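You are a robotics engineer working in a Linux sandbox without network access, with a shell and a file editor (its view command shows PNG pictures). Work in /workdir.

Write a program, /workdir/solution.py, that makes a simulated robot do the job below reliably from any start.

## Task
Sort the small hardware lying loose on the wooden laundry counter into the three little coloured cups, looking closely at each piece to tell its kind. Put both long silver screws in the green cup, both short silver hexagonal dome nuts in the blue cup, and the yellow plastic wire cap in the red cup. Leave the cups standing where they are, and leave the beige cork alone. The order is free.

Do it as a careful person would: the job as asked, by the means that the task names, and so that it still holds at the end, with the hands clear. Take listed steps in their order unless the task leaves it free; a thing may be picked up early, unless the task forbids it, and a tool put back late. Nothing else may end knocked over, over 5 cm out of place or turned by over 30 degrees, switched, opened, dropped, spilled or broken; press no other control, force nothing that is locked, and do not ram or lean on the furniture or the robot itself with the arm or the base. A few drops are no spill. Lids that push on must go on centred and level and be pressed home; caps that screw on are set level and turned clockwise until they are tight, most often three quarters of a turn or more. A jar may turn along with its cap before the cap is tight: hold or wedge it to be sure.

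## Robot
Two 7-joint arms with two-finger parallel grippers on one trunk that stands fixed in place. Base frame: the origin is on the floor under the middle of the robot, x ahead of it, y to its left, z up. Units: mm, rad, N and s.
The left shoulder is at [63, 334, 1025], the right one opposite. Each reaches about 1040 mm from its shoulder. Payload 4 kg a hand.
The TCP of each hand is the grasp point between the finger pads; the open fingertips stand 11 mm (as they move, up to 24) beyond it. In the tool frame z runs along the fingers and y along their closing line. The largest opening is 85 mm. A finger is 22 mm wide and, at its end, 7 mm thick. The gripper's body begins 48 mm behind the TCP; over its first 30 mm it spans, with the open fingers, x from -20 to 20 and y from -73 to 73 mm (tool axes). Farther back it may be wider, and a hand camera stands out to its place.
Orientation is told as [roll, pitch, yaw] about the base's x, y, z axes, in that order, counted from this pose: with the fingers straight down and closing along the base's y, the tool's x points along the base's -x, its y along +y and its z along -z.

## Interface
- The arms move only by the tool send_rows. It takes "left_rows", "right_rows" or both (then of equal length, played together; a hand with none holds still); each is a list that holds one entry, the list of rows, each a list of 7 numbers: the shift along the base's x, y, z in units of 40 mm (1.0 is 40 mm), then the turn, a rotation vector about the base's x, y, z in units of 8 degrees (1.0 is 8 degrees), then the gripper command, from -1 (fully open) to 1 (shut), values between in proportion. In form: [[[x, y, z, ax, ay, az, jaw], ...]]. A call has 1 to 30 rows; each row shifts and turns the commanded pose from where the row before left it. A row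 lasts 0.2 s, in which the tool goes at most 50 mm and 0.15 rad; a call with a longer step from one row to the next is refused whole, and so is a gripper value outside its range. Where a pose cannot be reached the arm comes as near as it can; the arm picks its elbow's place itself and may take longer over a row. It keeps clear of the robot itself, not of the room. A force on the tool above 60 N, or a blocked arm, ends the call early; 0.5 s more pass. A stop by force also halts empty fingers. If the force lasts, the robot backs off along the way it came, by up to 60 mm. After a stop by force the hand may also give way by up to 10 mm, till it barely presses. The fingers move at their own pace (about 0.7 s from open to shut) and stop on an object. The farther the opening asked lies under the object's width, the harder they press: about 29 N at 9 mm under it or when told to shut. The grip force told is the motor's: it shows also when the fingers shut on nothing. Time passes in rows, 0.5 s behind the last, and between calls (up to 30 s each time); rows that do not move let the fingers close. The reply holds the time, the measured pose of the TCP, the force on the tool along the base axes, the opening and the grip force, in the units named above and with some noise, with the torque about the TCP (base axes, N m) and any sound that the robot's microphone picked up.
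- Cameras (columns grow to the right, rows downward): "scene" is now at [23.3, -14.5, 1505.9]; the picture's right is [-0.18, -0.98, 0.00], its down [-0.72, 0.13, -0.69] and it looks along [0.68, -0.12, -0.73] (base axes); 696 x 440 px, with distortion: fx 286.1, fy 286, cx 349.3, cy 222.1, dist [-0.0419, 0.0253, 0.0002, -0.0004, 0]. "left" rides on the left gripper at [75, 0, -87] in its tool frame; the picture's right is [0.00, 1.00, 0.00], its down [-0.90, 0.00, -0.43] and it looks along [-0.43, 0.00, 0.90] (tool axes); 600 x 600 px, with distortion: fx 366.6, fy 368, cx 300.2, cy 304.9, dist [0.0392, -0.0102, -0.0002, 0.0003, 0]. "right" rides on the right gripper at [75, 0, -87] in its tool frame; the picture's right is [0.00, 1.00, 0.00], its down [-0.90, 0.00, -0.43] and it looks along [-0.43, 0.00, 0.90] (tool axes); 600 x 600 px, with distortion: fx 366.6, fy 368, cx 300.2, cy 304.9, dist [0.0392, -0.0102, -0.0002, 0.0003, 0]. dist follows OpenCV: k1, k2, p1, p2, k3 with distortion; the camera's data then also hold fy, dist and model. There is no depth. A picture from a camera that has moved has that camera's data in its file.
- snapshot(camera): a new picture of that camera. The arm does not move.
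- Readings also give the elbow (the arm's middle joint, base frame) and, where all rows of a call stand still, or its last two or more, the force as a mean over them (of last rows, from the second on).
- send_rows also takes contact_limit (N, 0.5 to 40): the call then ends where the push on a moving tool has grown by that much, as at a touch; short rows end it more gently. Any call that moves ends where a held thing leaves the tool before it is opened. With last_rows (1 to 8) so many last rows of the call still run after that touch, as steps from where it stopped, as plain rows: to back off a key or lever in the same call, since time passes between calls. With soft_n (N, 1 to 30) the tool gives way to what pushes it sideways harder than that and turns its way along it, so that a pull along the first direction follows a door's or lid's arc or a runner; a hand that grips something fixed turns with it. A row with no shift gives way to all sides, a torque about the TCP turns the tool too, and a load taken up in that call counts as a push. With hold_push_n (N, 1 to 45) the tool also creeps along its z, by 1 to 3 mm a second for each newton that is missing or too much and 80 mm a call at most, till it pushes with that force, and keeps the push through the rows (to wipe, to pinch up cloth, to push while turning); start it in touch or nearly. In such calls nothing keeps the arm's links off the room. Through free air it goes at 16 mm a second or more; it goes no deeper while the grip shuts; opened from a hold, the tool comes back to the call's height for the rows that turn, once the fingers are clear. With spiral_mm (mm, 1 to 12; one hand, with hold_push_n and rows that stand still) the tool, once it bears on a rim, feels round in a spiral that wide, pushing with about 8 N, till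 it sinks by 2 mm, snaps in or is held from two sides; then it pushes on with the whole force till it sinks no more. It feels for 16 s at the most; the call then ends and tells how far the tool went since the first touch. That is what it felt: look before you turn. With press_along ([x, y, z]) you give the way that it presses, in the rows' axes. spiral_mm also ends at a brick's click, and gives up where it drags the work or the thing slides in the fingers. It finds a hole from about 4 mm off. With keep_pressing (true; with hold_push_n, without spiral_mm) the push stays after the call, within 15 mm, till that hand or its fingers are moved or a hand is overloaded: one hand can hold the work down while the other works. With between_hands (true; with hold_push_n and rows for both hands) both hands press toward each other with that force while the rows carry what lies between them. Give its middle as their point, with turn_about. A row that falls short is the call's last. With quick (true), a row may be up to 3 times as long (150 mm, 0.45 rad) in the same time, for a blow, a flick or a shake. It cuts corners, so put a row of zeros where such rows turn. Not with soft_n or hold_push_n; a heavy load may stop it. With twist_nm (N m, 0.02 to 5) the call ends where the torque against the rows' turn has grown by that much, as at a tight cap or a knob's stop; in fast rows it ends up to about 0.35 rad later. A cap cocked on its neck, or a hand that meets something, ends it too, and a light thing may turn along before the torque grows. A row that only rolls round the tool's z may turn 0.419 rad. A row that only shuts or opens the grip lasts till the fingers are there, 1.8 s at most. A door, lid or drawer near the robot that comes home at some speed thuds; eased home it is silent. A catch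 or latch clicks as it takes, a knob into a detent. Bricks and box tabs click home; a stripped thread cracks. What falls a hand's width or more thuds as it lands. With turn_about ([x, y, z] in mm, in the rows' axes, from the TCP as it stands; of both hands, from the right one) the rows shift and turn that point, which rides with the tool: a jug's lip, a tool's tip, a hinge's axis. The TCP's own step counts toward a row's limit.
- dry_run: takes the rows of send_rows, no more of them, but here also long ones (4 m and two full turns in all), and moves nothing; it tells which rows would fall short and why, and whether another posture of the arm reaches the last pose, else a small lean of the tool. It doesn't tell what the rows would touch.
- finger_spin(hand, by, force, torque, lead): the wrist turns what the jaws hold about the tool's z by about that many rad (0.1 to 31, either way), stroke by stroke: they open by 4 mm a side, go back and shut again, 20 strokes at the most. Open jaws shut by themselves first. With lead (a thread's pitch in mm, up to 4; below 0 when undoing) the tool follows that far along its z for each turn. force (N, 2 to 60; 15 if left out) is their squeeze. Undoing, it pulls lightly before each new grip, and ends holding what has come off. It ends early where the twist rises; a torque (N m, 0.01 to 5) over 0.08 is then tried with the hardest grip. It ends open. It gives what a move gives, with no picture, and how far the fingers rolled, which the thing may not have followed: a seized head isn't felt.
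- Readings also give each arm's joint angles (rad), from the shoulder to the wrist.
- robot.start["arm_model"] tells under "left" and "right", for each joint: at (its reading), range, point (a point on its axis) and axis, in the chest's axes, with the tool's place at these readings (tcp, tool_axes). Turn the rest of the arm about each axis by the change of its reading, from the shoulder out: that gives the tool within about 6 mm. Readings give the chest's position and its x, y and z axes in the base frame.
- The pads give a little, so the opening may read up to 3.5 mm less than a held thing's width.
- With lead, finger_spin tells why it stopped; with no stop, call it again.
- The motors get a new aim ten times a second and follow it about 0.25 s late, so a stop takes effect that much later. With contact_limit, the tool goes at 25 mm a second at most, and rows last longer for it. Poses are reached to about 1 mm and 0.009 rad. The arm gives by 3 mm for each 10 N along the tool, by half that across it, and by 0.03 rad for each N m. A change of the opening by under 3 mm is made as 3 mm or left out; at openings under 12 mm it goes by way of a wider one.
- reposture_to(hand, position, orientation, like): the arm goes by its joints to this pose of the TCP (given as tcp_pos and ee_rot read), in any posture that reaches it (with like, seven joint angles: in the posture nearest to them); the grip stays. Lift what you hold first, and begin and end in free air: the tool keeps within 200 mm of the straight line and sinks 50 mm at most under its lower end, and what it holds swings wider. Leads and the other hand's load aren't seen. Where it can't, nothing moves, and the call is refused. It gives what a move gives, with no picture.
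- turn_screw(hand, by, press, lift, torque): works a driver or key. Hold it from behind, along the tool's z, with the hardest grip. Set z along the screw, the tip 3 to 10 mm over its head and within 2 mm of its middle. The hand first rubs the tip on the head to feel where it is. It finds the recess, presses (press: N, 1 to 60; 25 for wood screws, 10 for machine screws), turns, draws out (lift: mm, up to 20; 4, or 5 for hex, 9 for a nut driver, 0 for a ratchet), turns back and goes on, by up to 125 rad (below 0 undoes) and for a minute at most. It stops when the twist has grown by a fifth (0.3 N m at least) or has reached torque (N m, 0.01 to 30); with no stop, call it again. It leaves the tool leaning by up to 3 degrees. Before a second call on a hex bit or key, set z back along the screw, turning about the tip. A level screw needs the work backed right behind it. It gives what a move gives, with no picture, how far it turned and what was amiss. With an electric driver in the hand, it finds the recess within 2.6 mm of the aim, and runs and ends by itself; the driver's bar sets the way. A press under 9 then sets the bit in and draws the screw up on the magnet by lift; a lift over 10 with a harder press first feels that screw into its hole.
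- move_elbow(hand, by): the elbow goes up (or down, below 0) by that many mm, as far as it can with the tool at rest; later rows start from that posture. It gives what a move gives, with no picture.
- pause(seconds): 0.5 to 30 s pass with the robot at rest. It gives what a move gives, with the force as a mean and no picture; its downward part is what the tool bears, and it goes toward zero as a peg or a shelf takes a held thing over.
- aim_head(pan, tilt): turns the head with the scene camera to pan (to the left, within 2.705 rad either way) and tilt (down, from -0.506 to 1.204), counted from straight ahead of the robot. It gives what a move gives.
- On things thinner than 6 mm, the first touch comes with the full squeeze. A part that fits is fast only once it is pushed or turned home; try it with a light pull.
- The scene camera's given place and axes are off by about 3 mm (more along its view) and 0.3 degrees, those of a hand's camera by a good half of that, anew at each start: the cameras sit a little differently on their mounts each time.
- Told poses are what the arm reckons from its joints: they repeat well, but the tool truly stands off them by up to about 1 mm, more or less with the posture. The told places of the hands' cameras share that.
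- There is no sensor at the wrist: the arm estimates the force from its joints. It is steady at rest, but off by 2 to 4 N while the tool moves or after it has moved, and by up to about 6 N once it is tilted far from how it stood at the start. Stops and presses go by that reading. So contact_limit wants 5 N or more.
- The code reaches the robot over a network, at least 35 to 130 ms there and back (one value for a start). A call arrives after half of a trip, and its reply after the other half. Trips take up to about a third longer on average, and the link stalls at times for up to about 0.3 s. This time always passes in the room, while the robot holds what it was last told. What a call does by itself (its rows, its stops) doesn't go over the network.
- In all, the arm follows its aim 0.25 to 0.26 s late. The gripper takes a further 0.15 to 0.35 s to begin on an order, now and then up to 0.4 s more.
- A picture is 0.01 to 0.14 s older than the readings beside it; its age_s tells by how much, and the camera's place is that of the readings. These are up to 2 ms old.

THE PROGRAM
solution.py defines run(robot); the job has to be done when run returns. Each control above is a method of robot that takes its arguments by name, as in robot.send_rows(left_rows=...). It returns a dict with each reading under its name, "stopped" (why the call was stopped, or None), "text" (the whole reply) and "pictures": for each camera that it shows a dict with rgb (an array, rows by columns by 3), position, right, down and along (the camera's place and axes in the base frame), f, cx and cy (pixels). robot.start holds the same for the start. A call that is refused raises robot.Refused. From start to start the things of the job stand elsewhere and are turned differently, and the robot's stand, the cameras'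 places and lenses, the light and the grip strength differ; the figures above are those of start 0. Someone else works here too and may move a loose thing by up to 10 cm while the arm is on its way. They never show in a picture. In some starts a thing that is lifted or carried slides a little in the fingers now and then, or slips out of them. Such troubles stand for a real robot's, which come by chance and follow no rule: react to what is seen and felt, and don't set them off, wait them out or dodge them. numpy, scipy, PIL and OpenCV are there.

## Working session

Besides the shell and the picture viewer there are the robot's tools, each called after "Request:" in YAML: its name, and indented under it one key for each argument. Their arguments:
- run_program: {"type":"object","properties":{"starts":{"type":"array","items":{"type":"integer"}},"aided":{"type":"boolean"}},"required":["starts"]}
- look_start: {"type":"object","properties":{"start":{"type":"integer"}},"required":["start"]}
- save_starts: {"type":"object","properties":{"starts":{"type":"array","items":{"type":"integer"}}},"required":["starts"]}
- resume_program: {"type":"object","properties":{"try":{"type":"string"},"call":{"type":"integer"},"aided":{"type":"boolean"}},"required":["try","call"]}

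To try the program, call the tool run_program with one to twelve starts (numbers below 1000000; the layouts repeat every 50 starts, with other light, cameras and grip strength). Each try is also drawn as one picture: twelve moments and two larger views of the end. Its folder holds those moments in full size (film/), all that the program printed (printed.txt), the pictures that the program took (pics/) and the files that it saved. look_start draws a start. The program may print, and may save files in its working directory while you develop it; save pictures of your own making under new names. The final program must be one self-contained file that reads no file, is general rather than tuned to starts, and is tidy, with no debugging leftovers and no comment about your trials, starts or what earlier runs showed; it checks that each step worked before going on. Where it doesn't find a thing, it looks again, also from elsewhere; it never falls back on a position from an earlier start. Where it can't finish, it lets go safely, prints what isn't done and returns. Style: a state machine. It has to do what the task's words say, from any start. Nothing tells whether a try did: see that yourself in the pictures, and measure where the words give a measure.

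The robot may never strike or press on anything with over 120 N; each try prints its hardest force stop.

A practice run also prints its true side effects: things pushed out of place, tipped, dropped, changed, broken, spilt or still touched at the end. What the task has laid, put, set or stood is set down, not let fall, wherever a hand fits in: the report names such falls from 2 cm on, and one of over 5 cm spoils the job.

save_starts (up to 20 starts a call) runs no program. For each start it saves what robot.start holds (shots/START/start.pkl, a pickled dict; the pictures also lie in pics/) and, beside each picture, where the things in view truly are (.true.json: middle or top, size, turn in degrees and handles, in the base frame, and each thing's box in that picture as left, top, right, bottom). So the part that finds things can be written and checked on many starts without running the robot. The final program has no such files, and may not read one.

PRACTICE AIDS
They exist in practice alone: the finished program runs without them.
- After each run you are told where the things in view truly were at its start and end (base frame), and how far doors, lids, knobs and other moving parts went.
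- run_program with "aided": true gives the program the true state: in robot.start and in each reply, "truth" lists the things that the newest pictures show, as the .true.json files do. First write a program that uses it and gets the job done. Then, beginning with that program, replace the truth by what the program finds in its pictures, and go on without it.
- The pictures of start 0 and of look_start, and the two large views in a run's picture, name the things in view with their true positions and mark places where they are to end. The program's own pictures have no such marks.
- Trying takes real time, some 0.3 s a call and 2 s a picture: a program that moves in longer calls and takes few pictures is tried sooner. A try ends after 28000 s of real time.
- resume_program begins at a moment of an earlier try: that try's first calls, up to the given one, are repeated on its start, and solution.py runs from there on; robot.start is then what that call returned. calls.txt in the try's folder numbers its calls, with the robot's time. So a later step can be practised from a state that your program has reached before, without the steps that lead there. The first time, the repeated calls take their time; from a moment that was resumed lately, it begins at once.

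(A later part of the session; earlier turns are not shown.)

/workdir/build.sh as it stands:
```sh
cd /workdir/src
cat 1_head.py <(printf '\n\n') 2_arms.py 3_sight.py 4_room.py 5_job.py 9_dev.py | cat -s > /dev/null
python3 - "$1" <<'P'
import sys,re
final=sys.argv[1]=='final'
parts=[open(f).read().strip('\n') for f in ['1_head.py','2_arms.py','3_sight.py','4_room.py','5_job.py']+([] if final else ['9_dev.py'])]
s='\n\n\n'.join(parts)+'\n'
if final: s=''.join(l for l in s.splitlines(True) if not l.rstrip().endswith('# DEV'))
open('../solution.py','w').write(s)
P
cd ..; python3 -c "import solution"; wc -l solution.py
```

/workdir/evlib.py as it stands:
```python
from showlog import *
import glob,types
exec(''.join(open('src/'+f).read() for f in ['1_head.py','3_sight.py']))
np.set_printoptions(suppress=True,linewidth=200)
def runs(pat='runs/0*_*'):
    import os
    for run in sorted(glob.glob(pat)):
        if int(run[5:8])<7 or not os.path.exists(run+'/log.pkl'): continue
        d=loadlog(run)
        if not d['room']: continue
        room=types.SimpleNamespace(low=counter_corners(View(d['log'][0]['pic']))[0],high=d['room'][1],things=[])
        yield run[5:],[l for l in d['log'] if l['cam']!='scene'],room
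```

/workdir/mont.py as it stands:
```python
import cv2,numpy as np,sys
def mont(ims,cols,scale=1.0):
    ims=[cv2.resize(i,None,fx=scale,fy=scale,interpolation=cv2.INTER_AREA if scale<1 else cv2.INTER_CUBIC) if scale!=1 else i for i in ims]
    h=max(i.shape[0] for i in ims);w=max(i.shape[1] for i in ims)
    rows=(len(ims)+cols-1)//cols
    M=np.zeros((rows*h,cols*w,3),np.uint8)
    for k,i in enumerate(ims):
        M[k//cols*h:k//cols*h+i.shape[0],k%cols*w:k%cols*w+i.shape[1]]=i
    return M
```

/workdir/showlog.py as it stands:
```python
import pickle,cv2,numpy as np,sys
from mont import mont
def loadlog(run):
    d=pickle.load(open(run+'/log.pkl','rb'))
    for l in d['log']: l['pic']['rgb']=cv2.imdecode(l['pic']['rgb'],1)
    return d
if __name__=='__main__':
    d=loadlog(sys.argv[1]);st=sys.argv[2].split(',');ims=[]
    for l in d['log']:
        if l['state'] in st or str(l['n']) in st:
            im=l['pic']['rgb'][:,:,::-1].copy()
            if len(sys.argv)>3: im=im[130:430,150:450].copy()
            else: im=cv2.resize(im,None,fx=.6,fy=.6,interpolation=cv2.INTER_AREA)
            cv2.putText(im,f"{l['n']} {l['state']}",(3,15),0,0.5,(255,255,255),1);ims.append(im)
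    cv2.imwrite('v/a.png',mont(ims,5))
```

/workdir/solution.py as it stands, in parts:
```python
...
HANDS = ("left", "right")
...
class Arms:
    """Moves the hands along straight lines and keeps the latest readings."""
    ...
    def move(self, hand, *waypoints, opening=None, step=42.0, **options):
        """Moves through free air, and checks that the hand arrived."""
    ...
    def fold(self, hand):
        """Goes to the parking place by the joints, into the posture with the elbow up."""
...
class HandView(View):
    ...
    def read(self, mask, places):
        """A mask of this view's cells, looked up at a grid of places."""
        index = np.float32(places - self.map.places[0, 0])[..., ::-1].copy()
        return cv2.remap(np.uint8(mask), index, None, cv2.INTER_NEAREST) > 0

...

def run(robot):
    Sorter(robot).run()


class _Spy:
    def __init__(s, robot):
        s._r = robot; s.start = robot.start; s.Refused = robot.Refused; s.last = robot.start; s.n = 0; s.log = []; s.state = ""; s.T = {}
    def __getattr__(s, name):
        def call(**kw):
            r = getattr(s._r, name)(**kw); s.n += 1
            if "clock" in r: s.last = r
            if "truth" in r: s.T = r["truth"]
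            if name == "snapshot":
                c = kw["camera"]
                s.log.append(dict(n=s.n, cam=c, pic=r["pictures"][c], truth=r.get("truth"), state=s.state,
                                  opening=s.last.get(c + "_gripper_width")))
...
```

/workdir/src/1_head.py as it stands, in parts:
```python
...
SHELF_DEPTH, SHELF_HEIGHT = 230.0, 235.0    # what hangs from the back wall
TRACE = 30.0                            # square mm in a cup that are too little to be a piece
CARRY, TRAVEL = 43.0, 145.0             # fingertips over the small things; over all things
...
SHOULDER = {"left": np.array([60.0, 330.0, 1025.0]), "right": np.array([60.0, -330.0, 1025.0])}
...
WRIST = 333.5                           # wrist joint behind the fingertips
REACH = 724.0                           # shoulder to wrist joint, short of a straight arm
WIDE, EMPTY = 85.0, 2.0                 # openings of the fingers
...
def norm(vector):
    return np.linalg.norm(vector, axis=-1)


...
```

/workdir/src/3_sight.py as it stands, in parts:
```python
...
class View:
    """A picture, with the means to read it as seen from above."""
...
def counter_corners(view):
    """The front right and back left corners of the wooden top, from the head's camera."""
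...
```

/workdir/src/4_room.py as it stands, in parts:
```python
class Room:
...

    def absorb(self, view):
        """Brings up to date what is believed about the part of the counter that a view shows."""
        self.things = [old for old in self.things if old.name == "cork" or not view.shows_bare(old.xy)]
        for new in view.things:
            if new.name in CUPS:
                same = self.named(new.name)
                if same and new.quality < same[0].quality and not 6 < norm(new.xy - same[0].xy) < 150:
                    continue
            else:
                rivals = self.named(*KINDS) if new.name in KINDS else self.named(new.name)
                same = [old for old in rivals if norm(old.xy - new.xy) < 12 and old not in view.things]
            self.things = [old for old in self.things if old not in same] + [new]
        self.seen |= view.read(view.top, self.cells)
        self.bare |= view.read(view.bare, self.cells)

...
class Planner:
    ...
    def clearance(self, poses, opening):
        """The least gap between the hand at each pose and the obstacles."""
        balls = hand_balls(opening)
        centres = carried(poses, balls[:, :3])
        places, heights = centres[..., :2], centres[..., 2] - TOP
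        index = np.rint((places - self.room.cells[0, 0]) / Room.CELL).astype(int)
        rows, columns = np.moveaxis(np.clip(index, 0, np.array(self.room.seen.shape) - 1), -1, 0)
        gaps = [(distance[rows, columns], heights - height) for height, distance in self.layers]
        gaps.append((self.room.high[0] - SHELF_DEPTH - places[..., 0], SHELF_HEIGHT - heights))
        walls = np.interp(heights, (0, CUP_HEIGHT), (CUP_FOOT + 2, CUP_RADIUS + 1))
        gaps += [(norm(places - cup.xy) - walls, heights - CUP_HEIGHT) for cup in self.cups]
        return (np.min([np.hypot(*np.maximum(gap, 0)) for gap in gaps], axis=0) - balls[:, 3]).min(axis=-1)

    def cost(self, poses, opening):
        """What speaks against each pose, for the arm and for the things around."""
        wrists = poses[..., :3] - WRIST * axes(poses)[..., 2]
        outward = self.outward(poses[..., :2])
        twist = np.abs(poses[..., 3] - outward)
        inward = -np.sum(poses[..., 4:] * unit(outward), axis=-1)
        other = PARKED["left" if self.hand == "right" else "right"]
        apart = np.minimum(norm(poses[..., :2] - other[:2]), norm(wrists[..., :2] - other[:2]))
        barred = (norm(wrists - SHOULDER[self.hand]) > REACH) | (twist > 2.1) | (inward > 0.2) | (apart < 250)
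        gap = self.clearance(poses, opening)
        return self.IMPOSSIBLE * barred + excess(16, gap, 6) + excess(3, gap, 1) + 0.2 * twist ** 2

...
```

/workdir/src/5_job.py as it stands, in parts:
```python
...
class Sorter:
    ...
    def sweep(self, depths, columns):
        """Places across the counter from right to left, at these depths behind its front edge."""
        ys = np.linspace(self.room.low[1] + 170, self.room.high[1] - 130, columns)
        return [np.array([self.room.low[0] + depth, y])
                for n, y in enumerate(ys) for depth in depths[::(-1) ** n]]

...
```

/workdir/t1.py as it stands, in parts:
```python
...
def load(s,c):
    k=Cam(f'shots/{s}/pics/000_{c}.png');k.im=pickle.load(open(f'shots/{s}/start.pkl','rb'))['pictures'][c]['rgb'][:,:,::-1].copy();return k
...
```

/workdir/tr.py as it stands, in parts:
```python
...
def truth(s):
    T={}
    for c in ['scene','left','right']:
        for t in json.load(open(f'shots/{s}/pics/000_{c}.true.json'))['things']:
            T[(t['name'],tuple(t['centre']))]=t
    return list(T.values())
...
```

```bash
cd /workdir; grep -v '^  #' runs/010_start3/printed.txt | cut -c1-200 | grep -v '^STATE\|plan '; echo; grep -v '^  #' runs/010_start10/printed.txt | cut -c1-200; grep '^  #' runs/010_start10/printed.txt | grep -v '\] *$' | cut -c1-30,150-330
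```

```text
survey: the right hand fell 15 mm short
   contents Contents(area=0.0, middle=array([0., 0.]))
   refine [-0.4  2.5] [ 2.4 -0.6]
   touch [-0.7  -1.66 -0.29 -0.   -0.   -0.  ]
   cup [-0.   2.8] 0.5 cost 3.0
   release [ 828.52 -155.74  924.09   -0.04    0.35    0.08] [-0.36  0.19  0.19  0.    0.    0.  ] load [ 0.8  5.8 14.8]
   area 222.25 before 0.0
   contents Contents(area=0.0, middle=array([0., 0.]))
   refine [-0.1  0.6] [ 2.4 -0.8]
   touch [ 0.78 -0.43  0.6  -0.    0.    0.  ]
   cup [-0.3  2.5] 0.67 cost 1.8
   release [ 810.05 -361.07  916.97   -0.04    0.28   -0.01] [-0.4  -1.27 -0.13  0.    0.   -0.  ] load [ 1.7  1.1 11.4]
   area 215.75 before 0.0
   contents Contents(area=0.0, middle=array([0., 0.]))
   refine [-1.   0.5] [ 2.4 -0.6]
   touch [-0.1 -0.4  0.2  0.  -0.  -0. ]
   cup [0.9 0.5] 0.64 cost 1.5
   release [624.48 -90.9  918.82   0.4    0.     0.  ] [ 0.97  0.06 -0.02  0.   -0.01  0.  ] load [ 1.9  1.  12.1]
   area 105.5 before 0.0
   contents Contents(area=208.25, middle=array([-1.38235294, -1.53781513]))
   refine [-1.1  1. ] [ 2.4 -0.8]
   touch [ 0.32 -0.16  0.2  -0.    0.   -0.01]
   cup [-0.4  2.3] 0.67 cost 2.0
   release [ 808.51 -361.14  917.91   -0.04    0.24   -0.01] [-0.47 -0.03 -0.71  0.    0.   -0.  ] load [ 0.5  2.3 12.3]
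   area 371.5 before 208.25
   contents Contents(area=225.5, middle=array([-3.27439024,  1.06873614]))
   refine [-0.   0.9] [ 2.4 -0.4]
   touch [-0.3  -0.42 -0.1  -0.   -0.    0.  ]
   cup [-0.9  0.6] 0.61 cost 5.6
   release [ 827.43 -155.5   924.36    1.79    0.31    0.07] [-0.09 -0.04 -0.86  0.   -0.   -0.  ] load [ 2.6  5.5 17.5]
   area 353.25 before 225.5
All five pieces are in their cups.
END                                                                                                                                                                                                     

STATE PREPARE 0 
STATE SURVEY 4 
survey: stopped in row 11 (right hand): the arm was blocked (forearm on something outside); the commanded pose is now the measured one
STATE RECOVER 5 
STATE SURVEY 7 
STATE CHOOSE 23 
STATE INSPECT_CUP 23 nut[587.2 254.5]
   plan nut left [590.91 253.1  901.78  -0.35  -0.04   0.07] 0.4 4.2
   plan nut right [586.12 260.38 907.27   1.74  -0.15   0.58] 7.8 2.3
   contents Contents(area=0.0, middle=array([0., 0.]))
STATE INSPECT_PIECE 25 nut[587.2 254.5]
STATE APPROACH 27 nut[587.1 256. ]
   plan nut left [590.8  254.47 901.78  -0.39  -0.04   0.07] 0.4 4.2
   plan nut right [586.33 261.95 905.08   1.7   -0.06   0.48] 7.3 2.6
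STATE GRASP 30 nut[587.1 256. ]
   touch [ 0.52  0.32 -0.81 -0.   -0.    0.  ]
STATE CARRY 36 nut[587.1 256. ]
   cup [-0.7  0.4] 0.56 cost 3.8
STATE RELEASE 38 nut[587.1 256. ]
   release [ 735.63 -109.74  923.54   -1.1     0.34   -0.22] [-0.12 -0.07 -1.1  -0.    0.   -0.  ] load [ 2.7  0.  15.2]
STATE CONFIRM 44 nut[587.1 256. ]
   area 233.25 before 0.0
STATE CHOOSE 47 nut[587.1 256. ]
STATE INSPECT_CUP 47 cap[557.2 166.7]
   plan cap left [557.16 166.73 902.8    0.42  -0.1    0.07] 0.9 1.2
   plan cap right [557.16 166.73 903.87   0.42  -0.01   0.16] 1.5 1.1
   contents Contents(area=0.0, middle=array([0., 0.]))
STATE INSPECT_PIECE 49 cap[557.2 166.7]
STATE APPROACH 51 cap[559.6 169.6]
   plan cap left [559.65 169.58 900.    -0.34   0.     0.  ] 0.0 1.9
   plan cap right [559.65 169.58 902.39   1.06   0.02   0.13] 0.7 1.4
   refine [ 0.  -0.7] [ 0.6 -0.2]
STATE GRASP 54 cap[559.7 168.9]
   touch [-0.01  0.38 -0.2  -0.   -0.    0.  ]
STATE CARRY 60 cap[559.7 168.9]
   cup [-0.3  0.2] 0.61 cost 1.6
STATE RELEASE 62 cap[559.7 168.9]
   release [618.43  91.77 918.82  -0.4    0.    -0.  ] [ 0.37 -0.07  0.48 -0.    0.    0.  ] load [ 0.  -0.3 13. ]
STATE CONFIRM 68 cap[559.7 168.9]
   area 112.75 before 0.0
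STATE CHOOSE 71 cap[559.7 168.9]
STATE INSPECT_CUP 71 screw[588.2 -83.2]
   plan screw left [588.25 -83.19 900.    -0.22   0.     0.  ] 0.1 1.3
   plan screw right [588.25 -83.19 900.    -0.22   0.     0.  ] 0.2 1.3
   contents Contents(area=0.0, middle=array([0., 0.]))
STATE INSPECT_PIECE 73 screw[588.2 -83.2]
STATE APPROACH 75 screw[588.8 -80.1]
   plan screw left [588.85 -80.15 900.    -0.27   0.     0.  ] 0.1 1.3
   plan screw right [588.85 -80.15 900.    -0.27   0.     0.  ] 0.2 1.3
   refine [-1.8  0.3] [ 0.6 -0.4]
STATE GRASP 78 screw[587.  -79.8]
   touch [ 0.02 -0.12  0.2  -0.    0.    0.01]
STATE CARRY 84 screw[587.  -79.8]
   cup [-0.8 -0.9] 0.72 cost 1.3
STATE RELEASE 86 screw[587.  -79.8]
   release [ 491.7  -134.    916.19   -0.82    0.     -0.  ] [-0.15 -0.05 -0.49 -0.01  0.   -0.  ] load [-0.9 -0.9 10.9]
STATE CONFIRM 92 screw[587.  -79.8]
   area 142.75 before 0.0
STATE CHOOSE 95 screw[587.  -79.8]
STATE INSPECT_CUP 95 screw[ 730.  -237.3]
   plan screw right [ 735.64 -235.29  900.9     0.34    0.02   -0.05] 2.7 2.2
   contents Contents(area=122.25, middle=array([-2.31288344, -0.97648262]))
STATE INSPECT_PIECE 99 screw[ 730.  -237.3]
STATE APPROACH 101 screw[ 729.5 -238.3]
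   plan screw right [ 735.15 -236.39  900.9     0.33    0.02   -0.05] 2.8 2.2
   refine [-0.8  1.6] [ 1.6 -0.2]
STATE GRASP 104 screw[ 728.7 -236.7]
   touch [ 0.72 -0.56 -0.08  0.   -0.    0.  ]
STATE CARRY 110 screw[ 728.7 -236.7]
   cup [-1.3 -0.3] 0.64 cost 2.2
STATE RELEASE 112 screw[ 728.7 -236.7]
   release [ 496.6  -131.09  920.91    0.43    0.18    0.08] [ 0.26  0.57  0.47 -0.    0.    0.  ] load [-1.5  1.  14.7]
STATE CONFIRM 118 screw[ 728.7 -236.7]
   area 211.5 before 122.25
STATE CHOOSE 121 screw[ 728.7 -236.7]
STATE INSPECT_CUP 121 nut[ 718.9 -272.9]
   plan nut left [ 720.36 -274.31  907.27   -0.77    0.47   -0.38] 11.7 3.1
   plan nut right [ 715.08 -274.03  900.      0.28    0.      0.  ] 0.0 5.8
   contents Contents(area=229.5, middle=array([ 5.583878  , -0.90795207]))
STATE INSPECT_PIECE 123 nut[ 718.9 -272.9]
STATE APPROACH 125 nut[ 718.7 -272. ]
   plan nut left [ 720.09 -273.42  906.21   -0.8     0.42   -0.43] 11.6 4.6
   plan nut right [ 714.81 -272.97  900.      0.25    0.      0.  ] 0.0 6.5
   refine [1.6 0.9] [1.6 0. ]
STATE GRASP 128 nut[ 720.3 -271.1]
   touch [ 0.05 -0.07 -0.5  -0.   -0.   -0.  ]
STATE CARRY 134 nut[ 720.3 -271.1]
   cup [-1.1  0.4] 0.64 cost 4.2
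STATE RELEASE 136 nut[ 720.3 -271.1]
   release [ 732.63 -105.16  922.48    1.89    0.15    0.05] [ 0.11  0.22 -0.19 -0.   -0.    0.  ] load [ 0.8  5.3 16.8]
STATE CONFIRM 142 nut[ 720.3 -271.1]
   area 333.0 before 229.5
STATE CHOOSE 145 nut[ 720.3 -271.1]
STATE FINISH 145 nut[ 720.3 -271.1]
All five pieces are in their cups.
END                                                                                                                                                                                                     
  #5 send t20.3 r [508.6, -492 row 11 (right hand): the arm was blocked (forearm on something outside); the commanded pose is now  
  #33 send t70.4 l [592.2, 253row 8 (left hand): the force on the tool changed by as much as was asked; the commanded pose now li 
  #57 send t107.8 l [559.7, 16 6 (left hand): the force on the tool changed by as much as was asked; the commanded pose now li 
  #81 send t144.2 l [587.0, -8w 7 (left hand): the force on the tool changed by as much as was asked; the commanded pose now li 
  #107 send t184.1 r [734.7, -n row 7 (right hand): the force on the tool changed by as much as was asked; the commanded pose now l 
  #131 send t217.6 r [716.5, -ow 7 (right hand): the force on the tool changed by as much as was asked; the commanded pose now l 
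```

View /workdir/runs/010_start10/film.png

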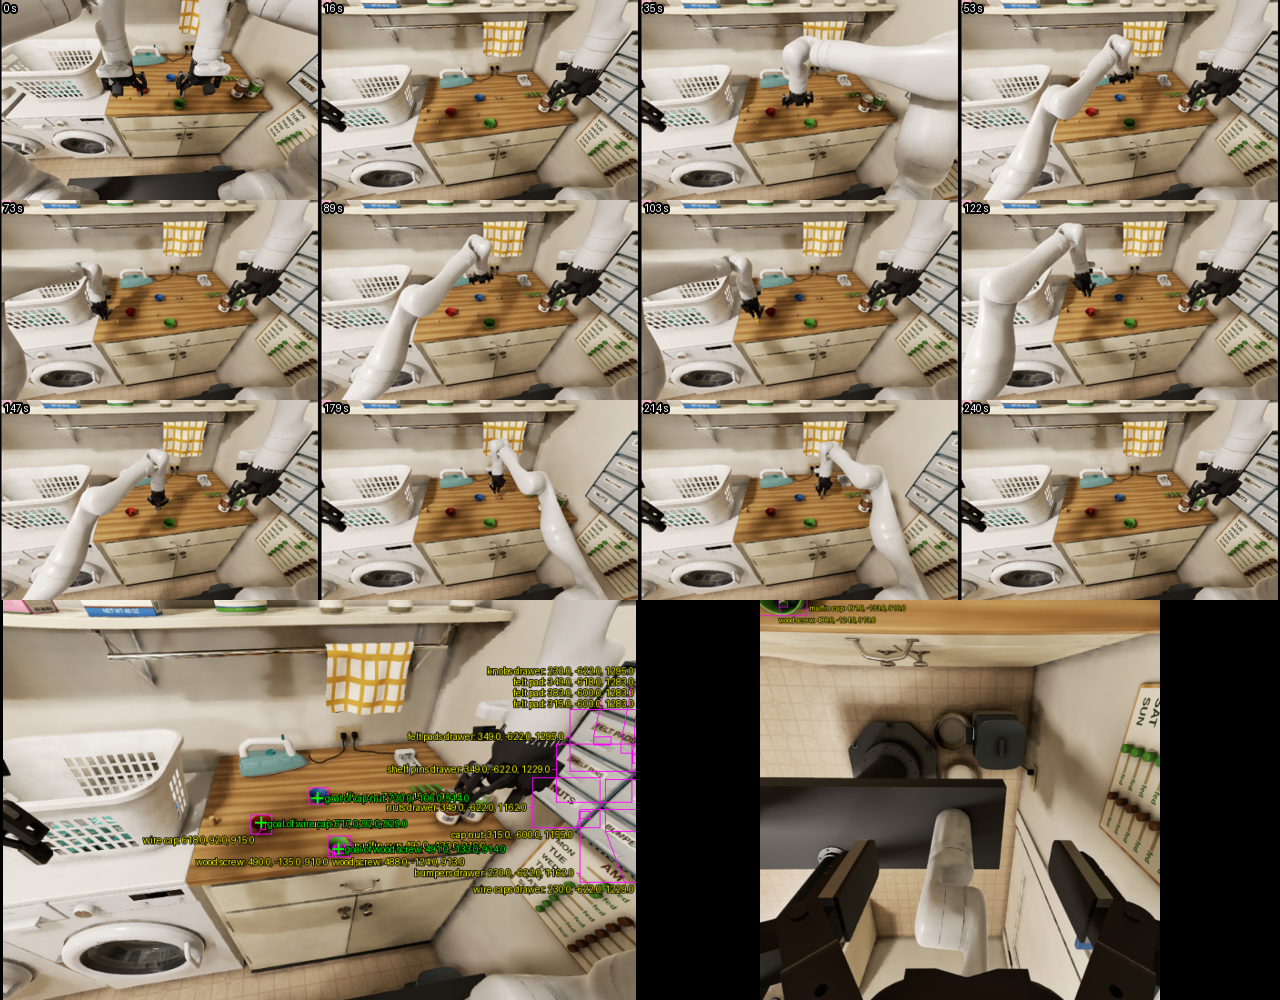

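```bash
cd /workdir; for r in 010_start10 010_start3; do grep '^  #' runs/$r/printed.txt | head -9 | cut -c1-250; done; cat kin.py | head -60; python3 - <<'E'
import json,glob
for s in (0,3,10,12,2):
    seen={}
    for f in glob.glob(f'/workdir/shots/{s}/pics/*.true.json')+glob.glob(f'/workdir/shots/{s}/*.true.json'):
        d=json.load(open(f))
        for t in (d if isinstance(d,list) else d.get('things',[])):
            seen[t['name']+str(t.get('centre'))]=t
    print(s,[(t['name'],t.get('centre'),t.get('size')) for t in seen.values() if 'drawer' in t['name'] or 'cabinet' in t['name'] or 'chart' in t['name']])
E
```

```text
  #1 repo t7.2 l [310.1, 400.2, 1213.9] w85.1 F[0.5, -1.2, -0.4] q[-0.26, -0.1, 0.02, 1.42, 0.0, 1.83, 0.28] el[16.0, 324.0, 1443.0]  
  #2 repo t14.9 r [310.4, -349.7, 1214.2] w85.1 F[1.5, -0.4, -0.8] q[-0.16, -0.12, -0.06, 1.43, -0.01, 1.83, 0.1] el[8.0, -327.0, 1442.0]  
  #5 send t20.3 r [508.6, -492.3, 1080.0] w85.1 F[0.9, -2.2, -1.1] q[-0.42, 0.21, 0.01, 1.54, -0.14, 1.13, 0.53] el[139.0, -372.0, 1436.0] stopped in row 11 (right hand): the arm was blocked (forearm on something outside); the commanded pose is now  
  #6 send t22.1 r [458.0, -279.4, 1194.2] w85.1 F[0.9, 0.2, -1.3] q[0.0, 0.15, -0.17, 1.23, 0.04, 1.66, -0.16] el[122.0, -335.0, 1441.0]  
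  #7 repo t23.6 r [310.0, -349.8, 1214.3] w85.1 F[2.2, -0.5, -1.9] q[-0.14, -0.12, -0.05, 1.43, -0.0, 1.83, 0.1] el[7.0, -328.0, 1442.0]  
  #8 send t27.4 r [722.8, -526.6, 1068.2] w85.1 F[-0.2, 0.7, -1.5] q[-0.34, 0.82, -0.06, 0.57, -0.03, 1.51, 0.3] el[349.0, -439.0, 1311.0]  
  #10 send t29.7 r [722.2, -306.9, 1067.8] w85.1 F[1.2, -1.1, -1.8] q[0.1, 0.71, 0.02, 0.78, 0.11, 1.4, -0.09] el[334.0, -309.0, 1343.0]  
  #12 send t32.2 r [493.2, -296.4, 1068.1] w85.1 F[1.8, -0.4, -1.0] q[0.06, 0.13, -0.04, 1.68, 0.03, 1.08, -0.1] el[113.0, -332.0, 1442.0]  
  #14 send t34.6 r [493.0, -66.1, 1068.3] w85.1 F[0.7, -2.9, -0.8] q[0.51, 0.34, -0.18, 1.42, 0.23, 1.21, -0.74] el[182.0, -268.0, 1423.0]  
  #1 repo t7.2 l [309.5, 400.1, 1214.3] w85.2 F[0.5, 1.9, 0.4] q[-0.2, -0.11, 0.07, 1.42, 0.01, 1.83, 0.26] el[14.0, 326.0, 1443.0]  
  #2 repo t15.0 r [309.8, -350.2, 1214.2] w85.2 F[2.4, 0.2, 0.7] q[-0.01, -0.13, 0.06, 1.44, 0.01, 1.83, 0.08] el[6.0, -335.0, 1442.0]  
  #5 send t19.5 r [499.1, -505.4, 1074.3] w85.2 F[1.9, 1.4, 2.0] q[-0.39, 0.22, 0.09, 1.55, -0.16, 1.15, 0.56] el[145.0, -371.0, 1435.0]  
  #6 send t21.6 r [451.5, -292.1, 1187.7] w85.2 F[0.1, 1.6, 0.6] q[0.03, 0.13, -0.09, 1.26, 0.03, 1.65, -0.14] el[115.0, -334.0, 1442.0]  
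  #7 repo t23.2 r [309.8, -349.7, 1213.6] w85.2 F[1.2, 0.9, -0.2] q[-0.08, -0.13, 0.0, 1.44, 0.0, 1.83, 0.08] el[6.0, -331.0, 1442.0]  
  #8 send t27.0 r [723.3, -518.2, 1066.3] w85.2 F[1.7, 2.1, 0.5] q[-0.32, 0.82, -0.01, 0.57, -0.06, 1.51, 0.31] el[351.0, -431.0, 1312.0]  
  #10 send t29.6 r [722.4, -289.5, 1070.2] w85.2 F[1.8, -0.4, 2.4] q[0.08, 0.71, 0.02, 0.78, 0.01, 1.4, -0.07] el[334.0, -314.0, 1344.0]  
  #12 send t32.5 r [493.1, -287.5, 1068.2] w85.2 F[0.5, 1.6, 1.9] q[0.1, 0.13, -0.02, 1.68, 0.04, 1.08, -0.13] el[113.0, -330.0, 1442.0]  
  #14 send t35.8 r [493.7, -60.9, 1069.5] w85.2 F[0.9, 0.6, 2.9] q[0.53, 0.34, -0.16, 1.41, 0.22, 1.2, -0.74] el[181.0, -265.0, 1422.0]  
import numpy as np,pickle
from scipy.spatial.transform import Rotation as Ro
class Chain:
    def __init__(s,start,side):
        m=start['arm_model'][side]
        s.q0=np.array(m['at']);s.rng=np.array(m['range']);c=np.array(start['chest position'])
        s.p=np.array(m['point'])+c;s.a=np.array(m['axis']);s.a/=np.linalg.norm(s.a,axis=1)[:,None]
        s.tcp=np.array(m['tcp'])+c;s.R=np.array(m['tool_axes']).T
    def fk(s,q):
        R=np.eye(3);t=np.zeros(3);P=[];A=[]
        for i in range(7):
            P.append(R@s.p[i]+t);A.append(R@s.a[i])
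            r=Ro.from_rotvec(s.a[i]*(q[i]-s.q0[i])).as_matrix()
            t=t+R@(s.p[i]-r@s.p[i]);R=R@r
        return R@s.tcp+t,R@s.R,np.array(P),np.array(A)
if __name__=='__main__':
    np.set_printoptions(precision=1,suppress=True)
    d=pickle.load(open('shots/0/start.pkl','rb'))
    for side in ['left','right']:
        c=Chain(d,side)
        t,R,P,A=c.fk(np.zeros(7));print(side,t,R,P,A,sep='\n')
    from tr import truth
    for s in range(30):
        d=pickle.load(open(f'shots/{s}/start.pkl','rb'))
        print(s,d['left_elbow'],d['right_elbow'],d['left_joint angles'][6],d['right_joint angles'][6])
0 [('nuts drawer', [349.0, -622.0, 1162.0], None), ('shelf pins drawer', [349.0, -622.0, 1229.0], None), ('bumpers drawer', [230.0, -622.0, 1162.0], None)]
3 [('spare drawer knob', [264.0, -600.0, 1292.0], [28.0, 28.0, 20.0]), ('spare drawer knob', [196.0, -600.0, 1292.0], [28.0, 28.0, 20.0]), ('shelf pins drawer', [349.0, -622.0, 1229.0], None), ('nuts drawer', [349.0, -622.0, 1162.0], None), ('wire caps drawer', [230.0, -622.0, 1229.0], None)]
10 []
12 []
2 []
```

```bash
cd /workdir; python3 - <<'E'
from showlog import *
for run in ('runs/010_start10','runs/010_start3'):
    d=loadlog(run);print(d['room'])
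    seen={}
    for l in d['log']:
        for t in l['truth'] or []:
            if t.get('centre') and t['centre'][2]>960: seen[t['name']+str(np.round(t['centre']))]=t
    for t in seen.values(): print(t['name'],t['centre'],t.get('size'))
    cv2.imwrite('v/'+run[-2:]+'.png',d['log'][0]['pic']['rgb'][:,:,::-1])
    break
E
```

```text
(array([ 454.11301091, -696.        ]), array([1096.,  292.]))
cap nut [315.0, -600.0, 1155.0] [16.0, 18.0, 13.0]
felt pad [315.0, -600.0, 1283.0] [24.0, 24.0, 4.0]
door bumper [264.0, -600.0, 1153.0] [22.0, 22.0, 9.0]
felt pad [383.0, -600.0, 1283.0] [24.0, 24.0, 4.0]
shelf pins drawer [349.0, -622.0, 1229.0] None
felt pad [349.0, -618.0, 1283.0] [24.0, 24.0, 4.0]
nuts drawer [349.0, -622.0, 1162.0] None
wire caps drawer [230.0, -622.0, 1229.0] None
empty root soda can [560.0, -510.0, 961.0] [66.0, 66.0, 122.0]
empty lime fizz can [560.0, -600.0, 961.0] [66.0, 66.0, 122.0]
tea towel [900.0, -300.0, 1257.0] None
iron heat dial [960.0, 55.0, 979.0] None
iron [960.0, 41.0, 976.0] [280.0, 115.0, 151.0]
iron plug [1080.0, -274.0, 965.0] [26.0, 24.0, 28.0]
```

```bash
cd /workdir; cp solution.py /tmp/sol_dev.py; python3 - <<'E'
s=open('/workdir/solution.py').read()
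s+='''

def run(robot):
    arms = Arms(robot)
    for hand in HANDS: arms.fold(hand)
    import pickle
    out=[]
    for pan,tilt in ((-1.0,0.1),(-1.0,0.6),(-0.5,0.0),(0.9,0.3)):
        robot.aim_head(pan=pan,tilt=tilt)
        r=robot.snapshot(camera="scene"); out.append((r["pictures"]["scene"],r.get("truth")))
    arms.move("right", np.array([380.,-300,1200,-1.57,0,-0.2]), np.array([400.,-350,1280,-1.57,0,-0.9]), np.array([400.,-380,1380,-1.57,0,-1.5]))
    r=robot.snapshot(camera="right"); out.append((r["pictures"]["right"],r.get("truth")))
    pickle.dump(out,open("wall.pkl","wb"))
    print(" "*3000)
'''
s=s.replace('''    arms.move("right", np.array([380.,-300,1200,-1.57,0,-0.2]), np.array([400.,-350,1280,-1.57,0,-0.9]), np.array([400.,-380,1380,-1.57,0,-1.5]))
    r=robot.snapshot(camera="right"); out.append((r["pictures"]["right"],r.get("truth")))
''','')
open('/workdir/solution.py','w').write(s)
E
```

```text
(no output)
```

Request:
run_program:
  starts: [10]
  aided: true

```text
start 10: the program ran to its end; ended at 22 s after 10 calls; force stops 0; side effects: none; picture: runs/011_start10/film.png
truly, at the start (base frame, mm): wood screw middle [730.0, -236.0, 903.0], turned 109.0 degrees; muffin cup middle [491.0, -133.0, 916.0], turned -128.0 degrees; wood screw middle [588.0, -80.0, 903.0], turned 75.0 degrees; cap nut middle [719.0, -271.0, 906.0], turned 164.0 degrees; muffin cup middle [730.0, -106.0, 916.0], turned -164.0 degrees; cap nut middle [586.0, 255.0, 906.0], turned 9.0 degrees; wire cap middle [559.0, 169.0, 911.0], turned -44.0 degrees; muffin cup middle [617.0, 92.0, 916.0], turned -98.0 degrees; cork middle [660.0, 251.0, 915.0], turned 90.0 degrees
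truly, at the end (base frame, mm): muffin cup middle [491.0, -133.0, 916.0], turned -128.0 degrees; muffin cup middle [730.0, -106.0, 916.0], turned -164.0 degrees; cap nut middle [586.0, 255.0, 906.0], turned 9.0 degrees; wire cap middle [559.0, 169.0, 911.0], turned -44.0 degrees; muffin cup middle [617.0, 92.0, 916.0], turned -98.0 degrees; magnets drawer middle [112.0, -623.0, 1162.0], slid to 0.0 (shut 0.0, open 100.0); tuesday evening slider middle [170.0, -681.0, 967.0], slid to 0.0 (shut 0.0, open 42.0)
truly, parts that move: shelf pins drawer slides from 0 (shut) to 100 (open) mm: 0 at the start, 0 to 0 on the way, 0 at the end; nuts drawer slides from 0 (shut) to 100 (open) mm: 0 at the start, 0 to 0 on the way, 0 at the end; felt pads drawer slides from 0 (shut) to 100 (open) mm: 0 at the start, 0 to 0 on the way, 0 at the end; bumpers drawer slides from 0 (shut) to 100 (open) mm: 0 at the start, 0 to 0 on the way, 0 at the end; wednesday morning slider slides from 0 (shut) to 42 (open) mm: 0 at the start, 0 to 0 on the way, 0 at the end; wire caps drawer slides from 0 (shut) to 100 (open) mm: 0 at the start, 0 to 0 on the way, 0 at the end; knobs drawer slides from 0 (shut) to 100 (open) mm: 0 at the start, 0 to 0 on the way, 0 at the end; screws drawer slides from 0 (shut) to 100 (open) mm: 0 at the start, 0 to 0 on the way, 0 at the end
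```

```bash
cd /workdir; cp /tmp/sol_dev.py solution.py; python3 - <<'E'
import pickle,cv2,numpy as np
o=pickle.load(open('runs/011_start10/wall.pkl','rb'))
ims=[p['rgb'][:,:,::-1] for p,t in o]
cv2.imwrite('v/a.png',np.vstack([np.hstack(ims[:2]),np.hstack(ims[2:])]))
seen={}
for p,T in o:
    print({k:np.round(p[k],3).tolist() for k in('position','right','down','along','f','cx','cy')})
    for t in T:
        if t['centre'][2]>940 or abs(t['centre'][1])>400: seen[t['name']+str(np.round(t['centre']))]=t
print([(t['name'],t['centre'],t.get('size')) for t in seen.values() if 'slider' not in t['name']])
E
```

```text
{'position': [-6.3, -77.4, 1570.9], 'right': [-0.842, -0.54, 0.0], 'down': [-0.053, 0.082, -0.995], 'along': [0.537, -0.838, -0.098], 'f': 282.9, 'cx': 349.3, 'cy': 222.1}
{'position': [-8.3, -74.4, 1524.7], 'right': [-0.842, -0.54, 0.0], 'down': [-0.304, 0.475, -0.826], 'along': [0.446, -0.695, -0.564], 'f': 282.9, 'cx': 349.3, 'cy': 222.1}
{'position': [22.9, -43.3, 1579.8], 'right': [-0.481, -0.877, 0.0], 'down': [0.0, 0.0, -1.0], 'along': [0.877, -0.481, 0.0], 'f': 282.9, 'cx': 349.3, 'cy': 222.1}
{'position': [2.0, 73.2, 1552.0], 'right': [0.784, -0.621, 0.0], 'down': [-0.184, -0.232, -0.955], 'along': [0.593, 0.749, -0.296], 'f': 282.9, 'cx': 349.3, 'cy': 222.1}
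[('shelf pins drawer', [349.0, -622.0, 1229.0], None), ('nuts drawer', [349.0, -622.0, 1162.0], None), ('wire caps drawer', [230.0, -622.0, 1229.0], None), ('door bumper', [230.0, -618.0, 1153.0], [22.0, 22.0, 9.0]), ('felt pads drawer', [349.0, -622.0, 1295.0], None), ('bumpers drawer', [230.0, -622.0, 1162.0], None), ('knobs drawer', [230.0, -622.0, 1295.0], None), ('screws drawer', [349.0, -622.0, 1362.0], None), ('spare drawer knob', [264.0, -600.0, 1292.0], [28.0, 28.0, 20.0]), ('felt pad', [383.0, -600.0, 1283.0], [24.0, 24.0, 4.0]), ('felt pad', [349.0, -618.0, 1283.0], [24.0, 24.0, 4.0]), ('wire cap', [230.0, -618.0, 1226.0], [14.0, 14.0, 22.0]), ('empty root soda can', [560.0, -510.0, 961.0], [66.0, 66.0, 122.0])]
```

View /workdir/v/a.png

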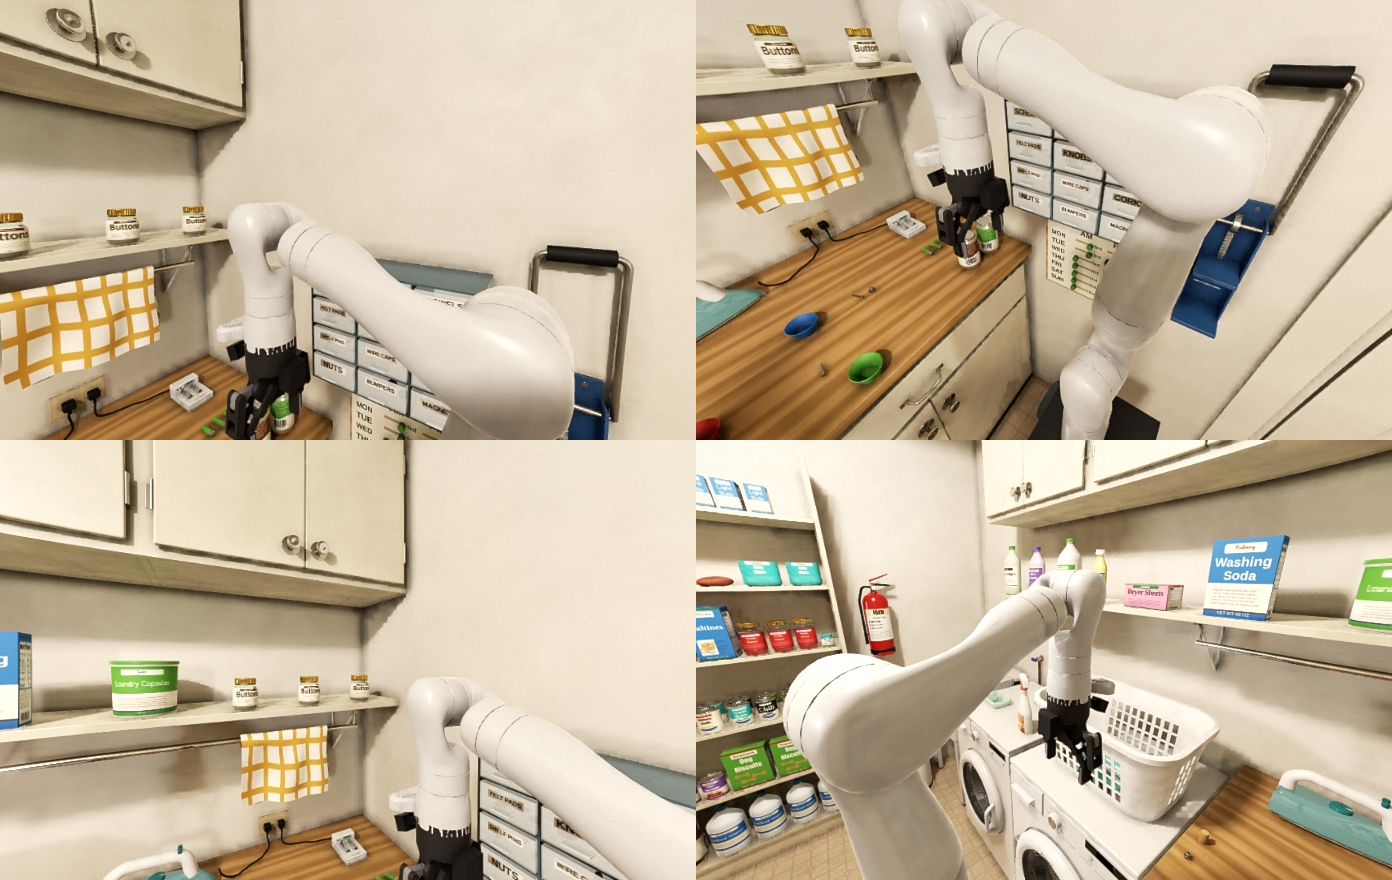

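```bash
cd /workdir; cat tr.py; python3 - <<'E'
from evlib import *
from tr import truth
import pickle
for s in range(30):
    d=pickle.load(open(f'shots/{s}/start.pkl','rb'))
    T=truth(s)
    T=T if isinstance(T,list) else list(T.values())
    try: lo,hi=counter_corners(View(d['pictures']['scene']))
    except Exception as e: lo=hi=np.zeros(2)
    dr=[t['centre'] for t in T if t['name']=='nuts drawer'];can=[t['centre'] for t in T if 'root soda' in t['name']];ir=[t['centre'] for t in T if t['name']=='iron']
    P=np.array([t['centre'][:2] for t in T if t['name'] in('wood screw','cap nut','wire cap','muffin cup') and t['centre'][2]<930])
    print(s,lo.round(),hi.round(),dr[:1],can[:1],ir[:1],'rightmost',P[np.argsort(P[:,1])[:2]].tolist(),'leftmost',P[np.argmax(P[:,1])])
E
```

```text
import json,pickle,sys,glob
def truth(s):
    T={}
    for c in ['scene','left','right']:
        for t in json.load(open(f'shots/{s}/pics/000_{c}.true.json'))['things']:
            T[(t['name'],tuple(t['centre']))]=t
    return list(T.values())
if __name__=='__main__':
  for s in range(30):
    d=pickle.load(open(f'shots/{s}/start.pkl','rb'))
    print('==',s,d['left_tcp_pos'],d['left_ee_rot'],d['right_tcp_pos'],d['right_ee_rot'],d['head pan, tilt'],d['chest position'])
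    for t in sorted(truth(s),key=lambda t:t['name']):
        if 'drawer' in t['name'] or t['centre'][2]>1100: continue
        print('   ',t['name'],t['centre'],t.get('size'),t.get('yaw'),t.get('tilt'))
0 [ 450. -680.] [1088.  284.] [[349.0, -622.0, 1162.0]] [[560.0, -510.0, 961.0]] [] rightmost [[565.0, -258.0], [702.0, -233.0]] leftmost [582.  19.]
1 [ 455. -688.] [1096.  292.] [[349.0, -622.0, 1162.0]] [[560.0, -510.0, 961.0]] [] rightmost [[520.0, -294.0], [704.0, -244.0]] leftmost [602.  68.]
2 [ 455. -684.] [1092.  296.] [] [[560.0, -510.0, 961.0]] [] rightmost [[608.0, -390.0], [504.0, -330.0]] leftmost [514. 205.]
3 [ 454. -688.] [1096.  296.] [[349.0, -622.0, 1162.0]] [] [] rightmost [[718.0, -420.0], [807.0, -361.0]] leftmost [794.  50.]
4 [ 446. -672.] [1072.  292.] [] [] [] rightmost [[474.0, -342.0], [596.0, -240.0]] leftmost [512. 225.]
5 [ 450. -680.] [1080.  288.] [[349.0, -623.0, 1162.0]] [[560.0, -510.0, 961.0]] [] rightmost [[703.0, -199.0], [627.0, -145.0]] leftmost [729.  90.]
6 [ 454. -688.] [1096.  292.] [[349.0, -622.0, 1162.0]] [[560.0, -510.0, 961.0]] [] rightmost [[705.0, -406.0], [607.0, -245.0]] leftmost [609. 159.]
7 [ 501. -732.] [1140.  248.] [[399.0, -672.0, 1162.0]] [[610.0, -560.0, 961.0]] [] rightmost [[746.0, -462.0], [714.0, -267.0]] leftmost [760.  54.]
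8 [ 453. -672.] [1084.  288.] [[349.0, -622.0, 1162.0]] [] [] rightmost [[788.0, -376.0], [851.0, -327.0]] leftmost [688. 135.]
9 [ 458. -684.] [1100.  296.] [[349.0, -623.0, 1162.0]] [[560.0, -510.0, 961.0]] [] rightmost [[656.0, -358.0], [759.0, -357.0]] leftmost [766. 122.]
10 [0. 0.] [0. 0.] [] [] [] rightmost [[719.0, -271.0], [730.0, -236.0]] leftmost [586. 255.]
11 [ 453. -680.] [1084.  284.] [] [] [] rightmost [[590.0, -220.0], [839.0, -135.0]] leftmost [649. 161.]
12 [ 407. -744.] [1052.  244.] [] [[510.0, -560.0, 961.0]] [] rightmost [[612.0, -487.0], [705.0, -450.0]] leftmost [639. -36.]
13 [ 451. -684.] [1080.  284.] [] [[560.0, -510.0, 961.0]] [] rightmost [[752.0, -339.0], [546.0, -320.0]] leftmost [483. 163.]
14 [ 454. -692.] [1096.  284.] [[349.0, -623.0, 1162.0]] [[560.0, -510.0, 961.0]] [] rightmost [[507.0, -372.0], [644.0, -251.0]] leftmost [531.  30.]
15 [ 455. -684.] [1088.  288.] [[349.0, -622.0, 1162.0]] [[560.0, -510.0, 961.0]] [] rightmost [[527.0, -341.0], [483.0, -174.0]] leftmost [627. 106.]
16 [ 459. -720.] [1092.  240.] [[349.0, -673.0, 1162.0]] [[560.0, -560.0, 961.0]] [] rightmost [[813.0, -344.0], [476.0, -319.0]] leftmost [474. 156.]
17 [ 453. -664.] [1092.  284.] [] [[560.0, -510.0, 961.0]] [] rightmost [[624.0, -350.0], [686.0, -278.0]] leftmost [569. 216.]
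18 [ 395. -644.] [1032.  244.] [] [[510.0, -560.0, 961.0]] [] rightmost [[490.0, -237.0], [635.0, -208.0]] leftmost [651.  95.]
19 [ 504. -684.] [1144.  208.] [[399.0, -622.0, 1162.0]] [[610.0, -510.0, 961.0]] [] rightmost [[765.0, -422.0], [844.0, -391.0]] leftmost [767. 114.]
20 [ 456. -696.] [1100.  292.] [] [[560.0, -510.0, 961.0]] [] rightmost [[745.0, -262.0], [544.0, -244.0]] leftmost [605. 161.]
21 [ 454. -728.] [1084.  236.] [] [[560.0, -560.0, 961.0]] [] rightmost [[500.0, -316.0], [719.0, -184.0]] leftmost [531. 152.]
22 [ 458. -680.] [1092.  288.] [] [[560.0, -510.0, 961.0]] [] rightmost [[587.0, -321.0], [782.0, -248.0]] leftmost [544. 114.]
23 [ 455. -688.] [1092.  288.] [[349.0, -622.0, 1162.0]] [] [] rightmost [[856.0, -352.0], [543.0, -334.0]] leftmost [609. 129.]
24 [ 450. -724.] [1088.  248.] [[349.0, -672.0, 1162.0]] [[560.0, -560.0, 961.0]] [] rightmost [[534.0, -389.0], [812.0, -311.0]] leftmost [503.  47.]
25 [ 404. -736.] [1036.  240.] [[299.0, -673.0, 1162.0]] [[510.0, -560.0, 961.0]] [] rightmost [[592.0, -486.0], [601.0, -312.0]] leftmost [495.  24.]
26 [ 451. -592.] [1076.  292.] [] [[560.0, -510.0, 961.0]] [] rightmost [[554.0, -412.0], [484.0, -322.0]] leftmost [711. -39.]
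27 [ 305. -736.] [936. 240.] [] [[410.0, -560.0, 961.0]] [] rightmost [[526.0, -469.0], [567.0, -286.0]] leftmost [475. 151.]
28 [ 509. -680.] [1152.  300.] [] [] [] rightmost [[595.0, -410.0], [860.0, -406.0]] leftmost [591. -43.]
29 [ 501. -696.] [1132.  288.] [[399.0, -622.0, 1162.0]] [[610.0, -510.0, 961.0]] [] rightmost [[636.0, -441.0], [575.0, -203.0]] leftmost [528. 166.]
```

```bash
cd /workdir; python3 - <<'E'
s=open('src/1_head.py').read()
s=s.replace("""TRACE = 30.0 ""","""CABINET, CABINET_HEIGHT = np.array([-35.0, 145.0]), 220.0    # drawers on the right wall, from the near corner
TRACE = 30.0 """)
s=s.replace("REACH = 724.0 ","FOREARM = 85.0                          # its half width\nREACH = 724.0 ")
open('src/1_head.py','w').write(s)
s=open('src/4_room.py').read()
s=s.replace('''    def absorb(self, view):''','''    def off_cabinet(self, xy):
        return norm(np.maximum(xy - self.low - CABINET, 0))

    def absorb(self, view):''')
s=s.replace('''        walls = np.interp(''','''        gaps.append((self.room.off_cabinet(places), CABINET_HEIGHT - heights))
        walls = np.interp(''')
s=s.replace('''        gap = self.clearance(poses, opening)
        return self.IMP''','''        arm = np.linspace(SHOULDER[self.hand][:2], wrists[..., :2], 10)[4:]
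        gap = np.minimum(self.clearance(poses, opening), self.room.off_cabinet(arm).min(axis=0) - FOREARM)
        return self.IMP''')
open('src/4_room.py','w').write(s)
s=open('src/5_job.py').read()
s=s.replace("self.room.low[1] + 170","self.room.low[1] + 220")
open('src/5_job.py','w').write(s)
E
bash build.sh dev; python3 showlog.py runs/010_start10 APPROACH,RELEASE
```

```text
1149 solution.py
```

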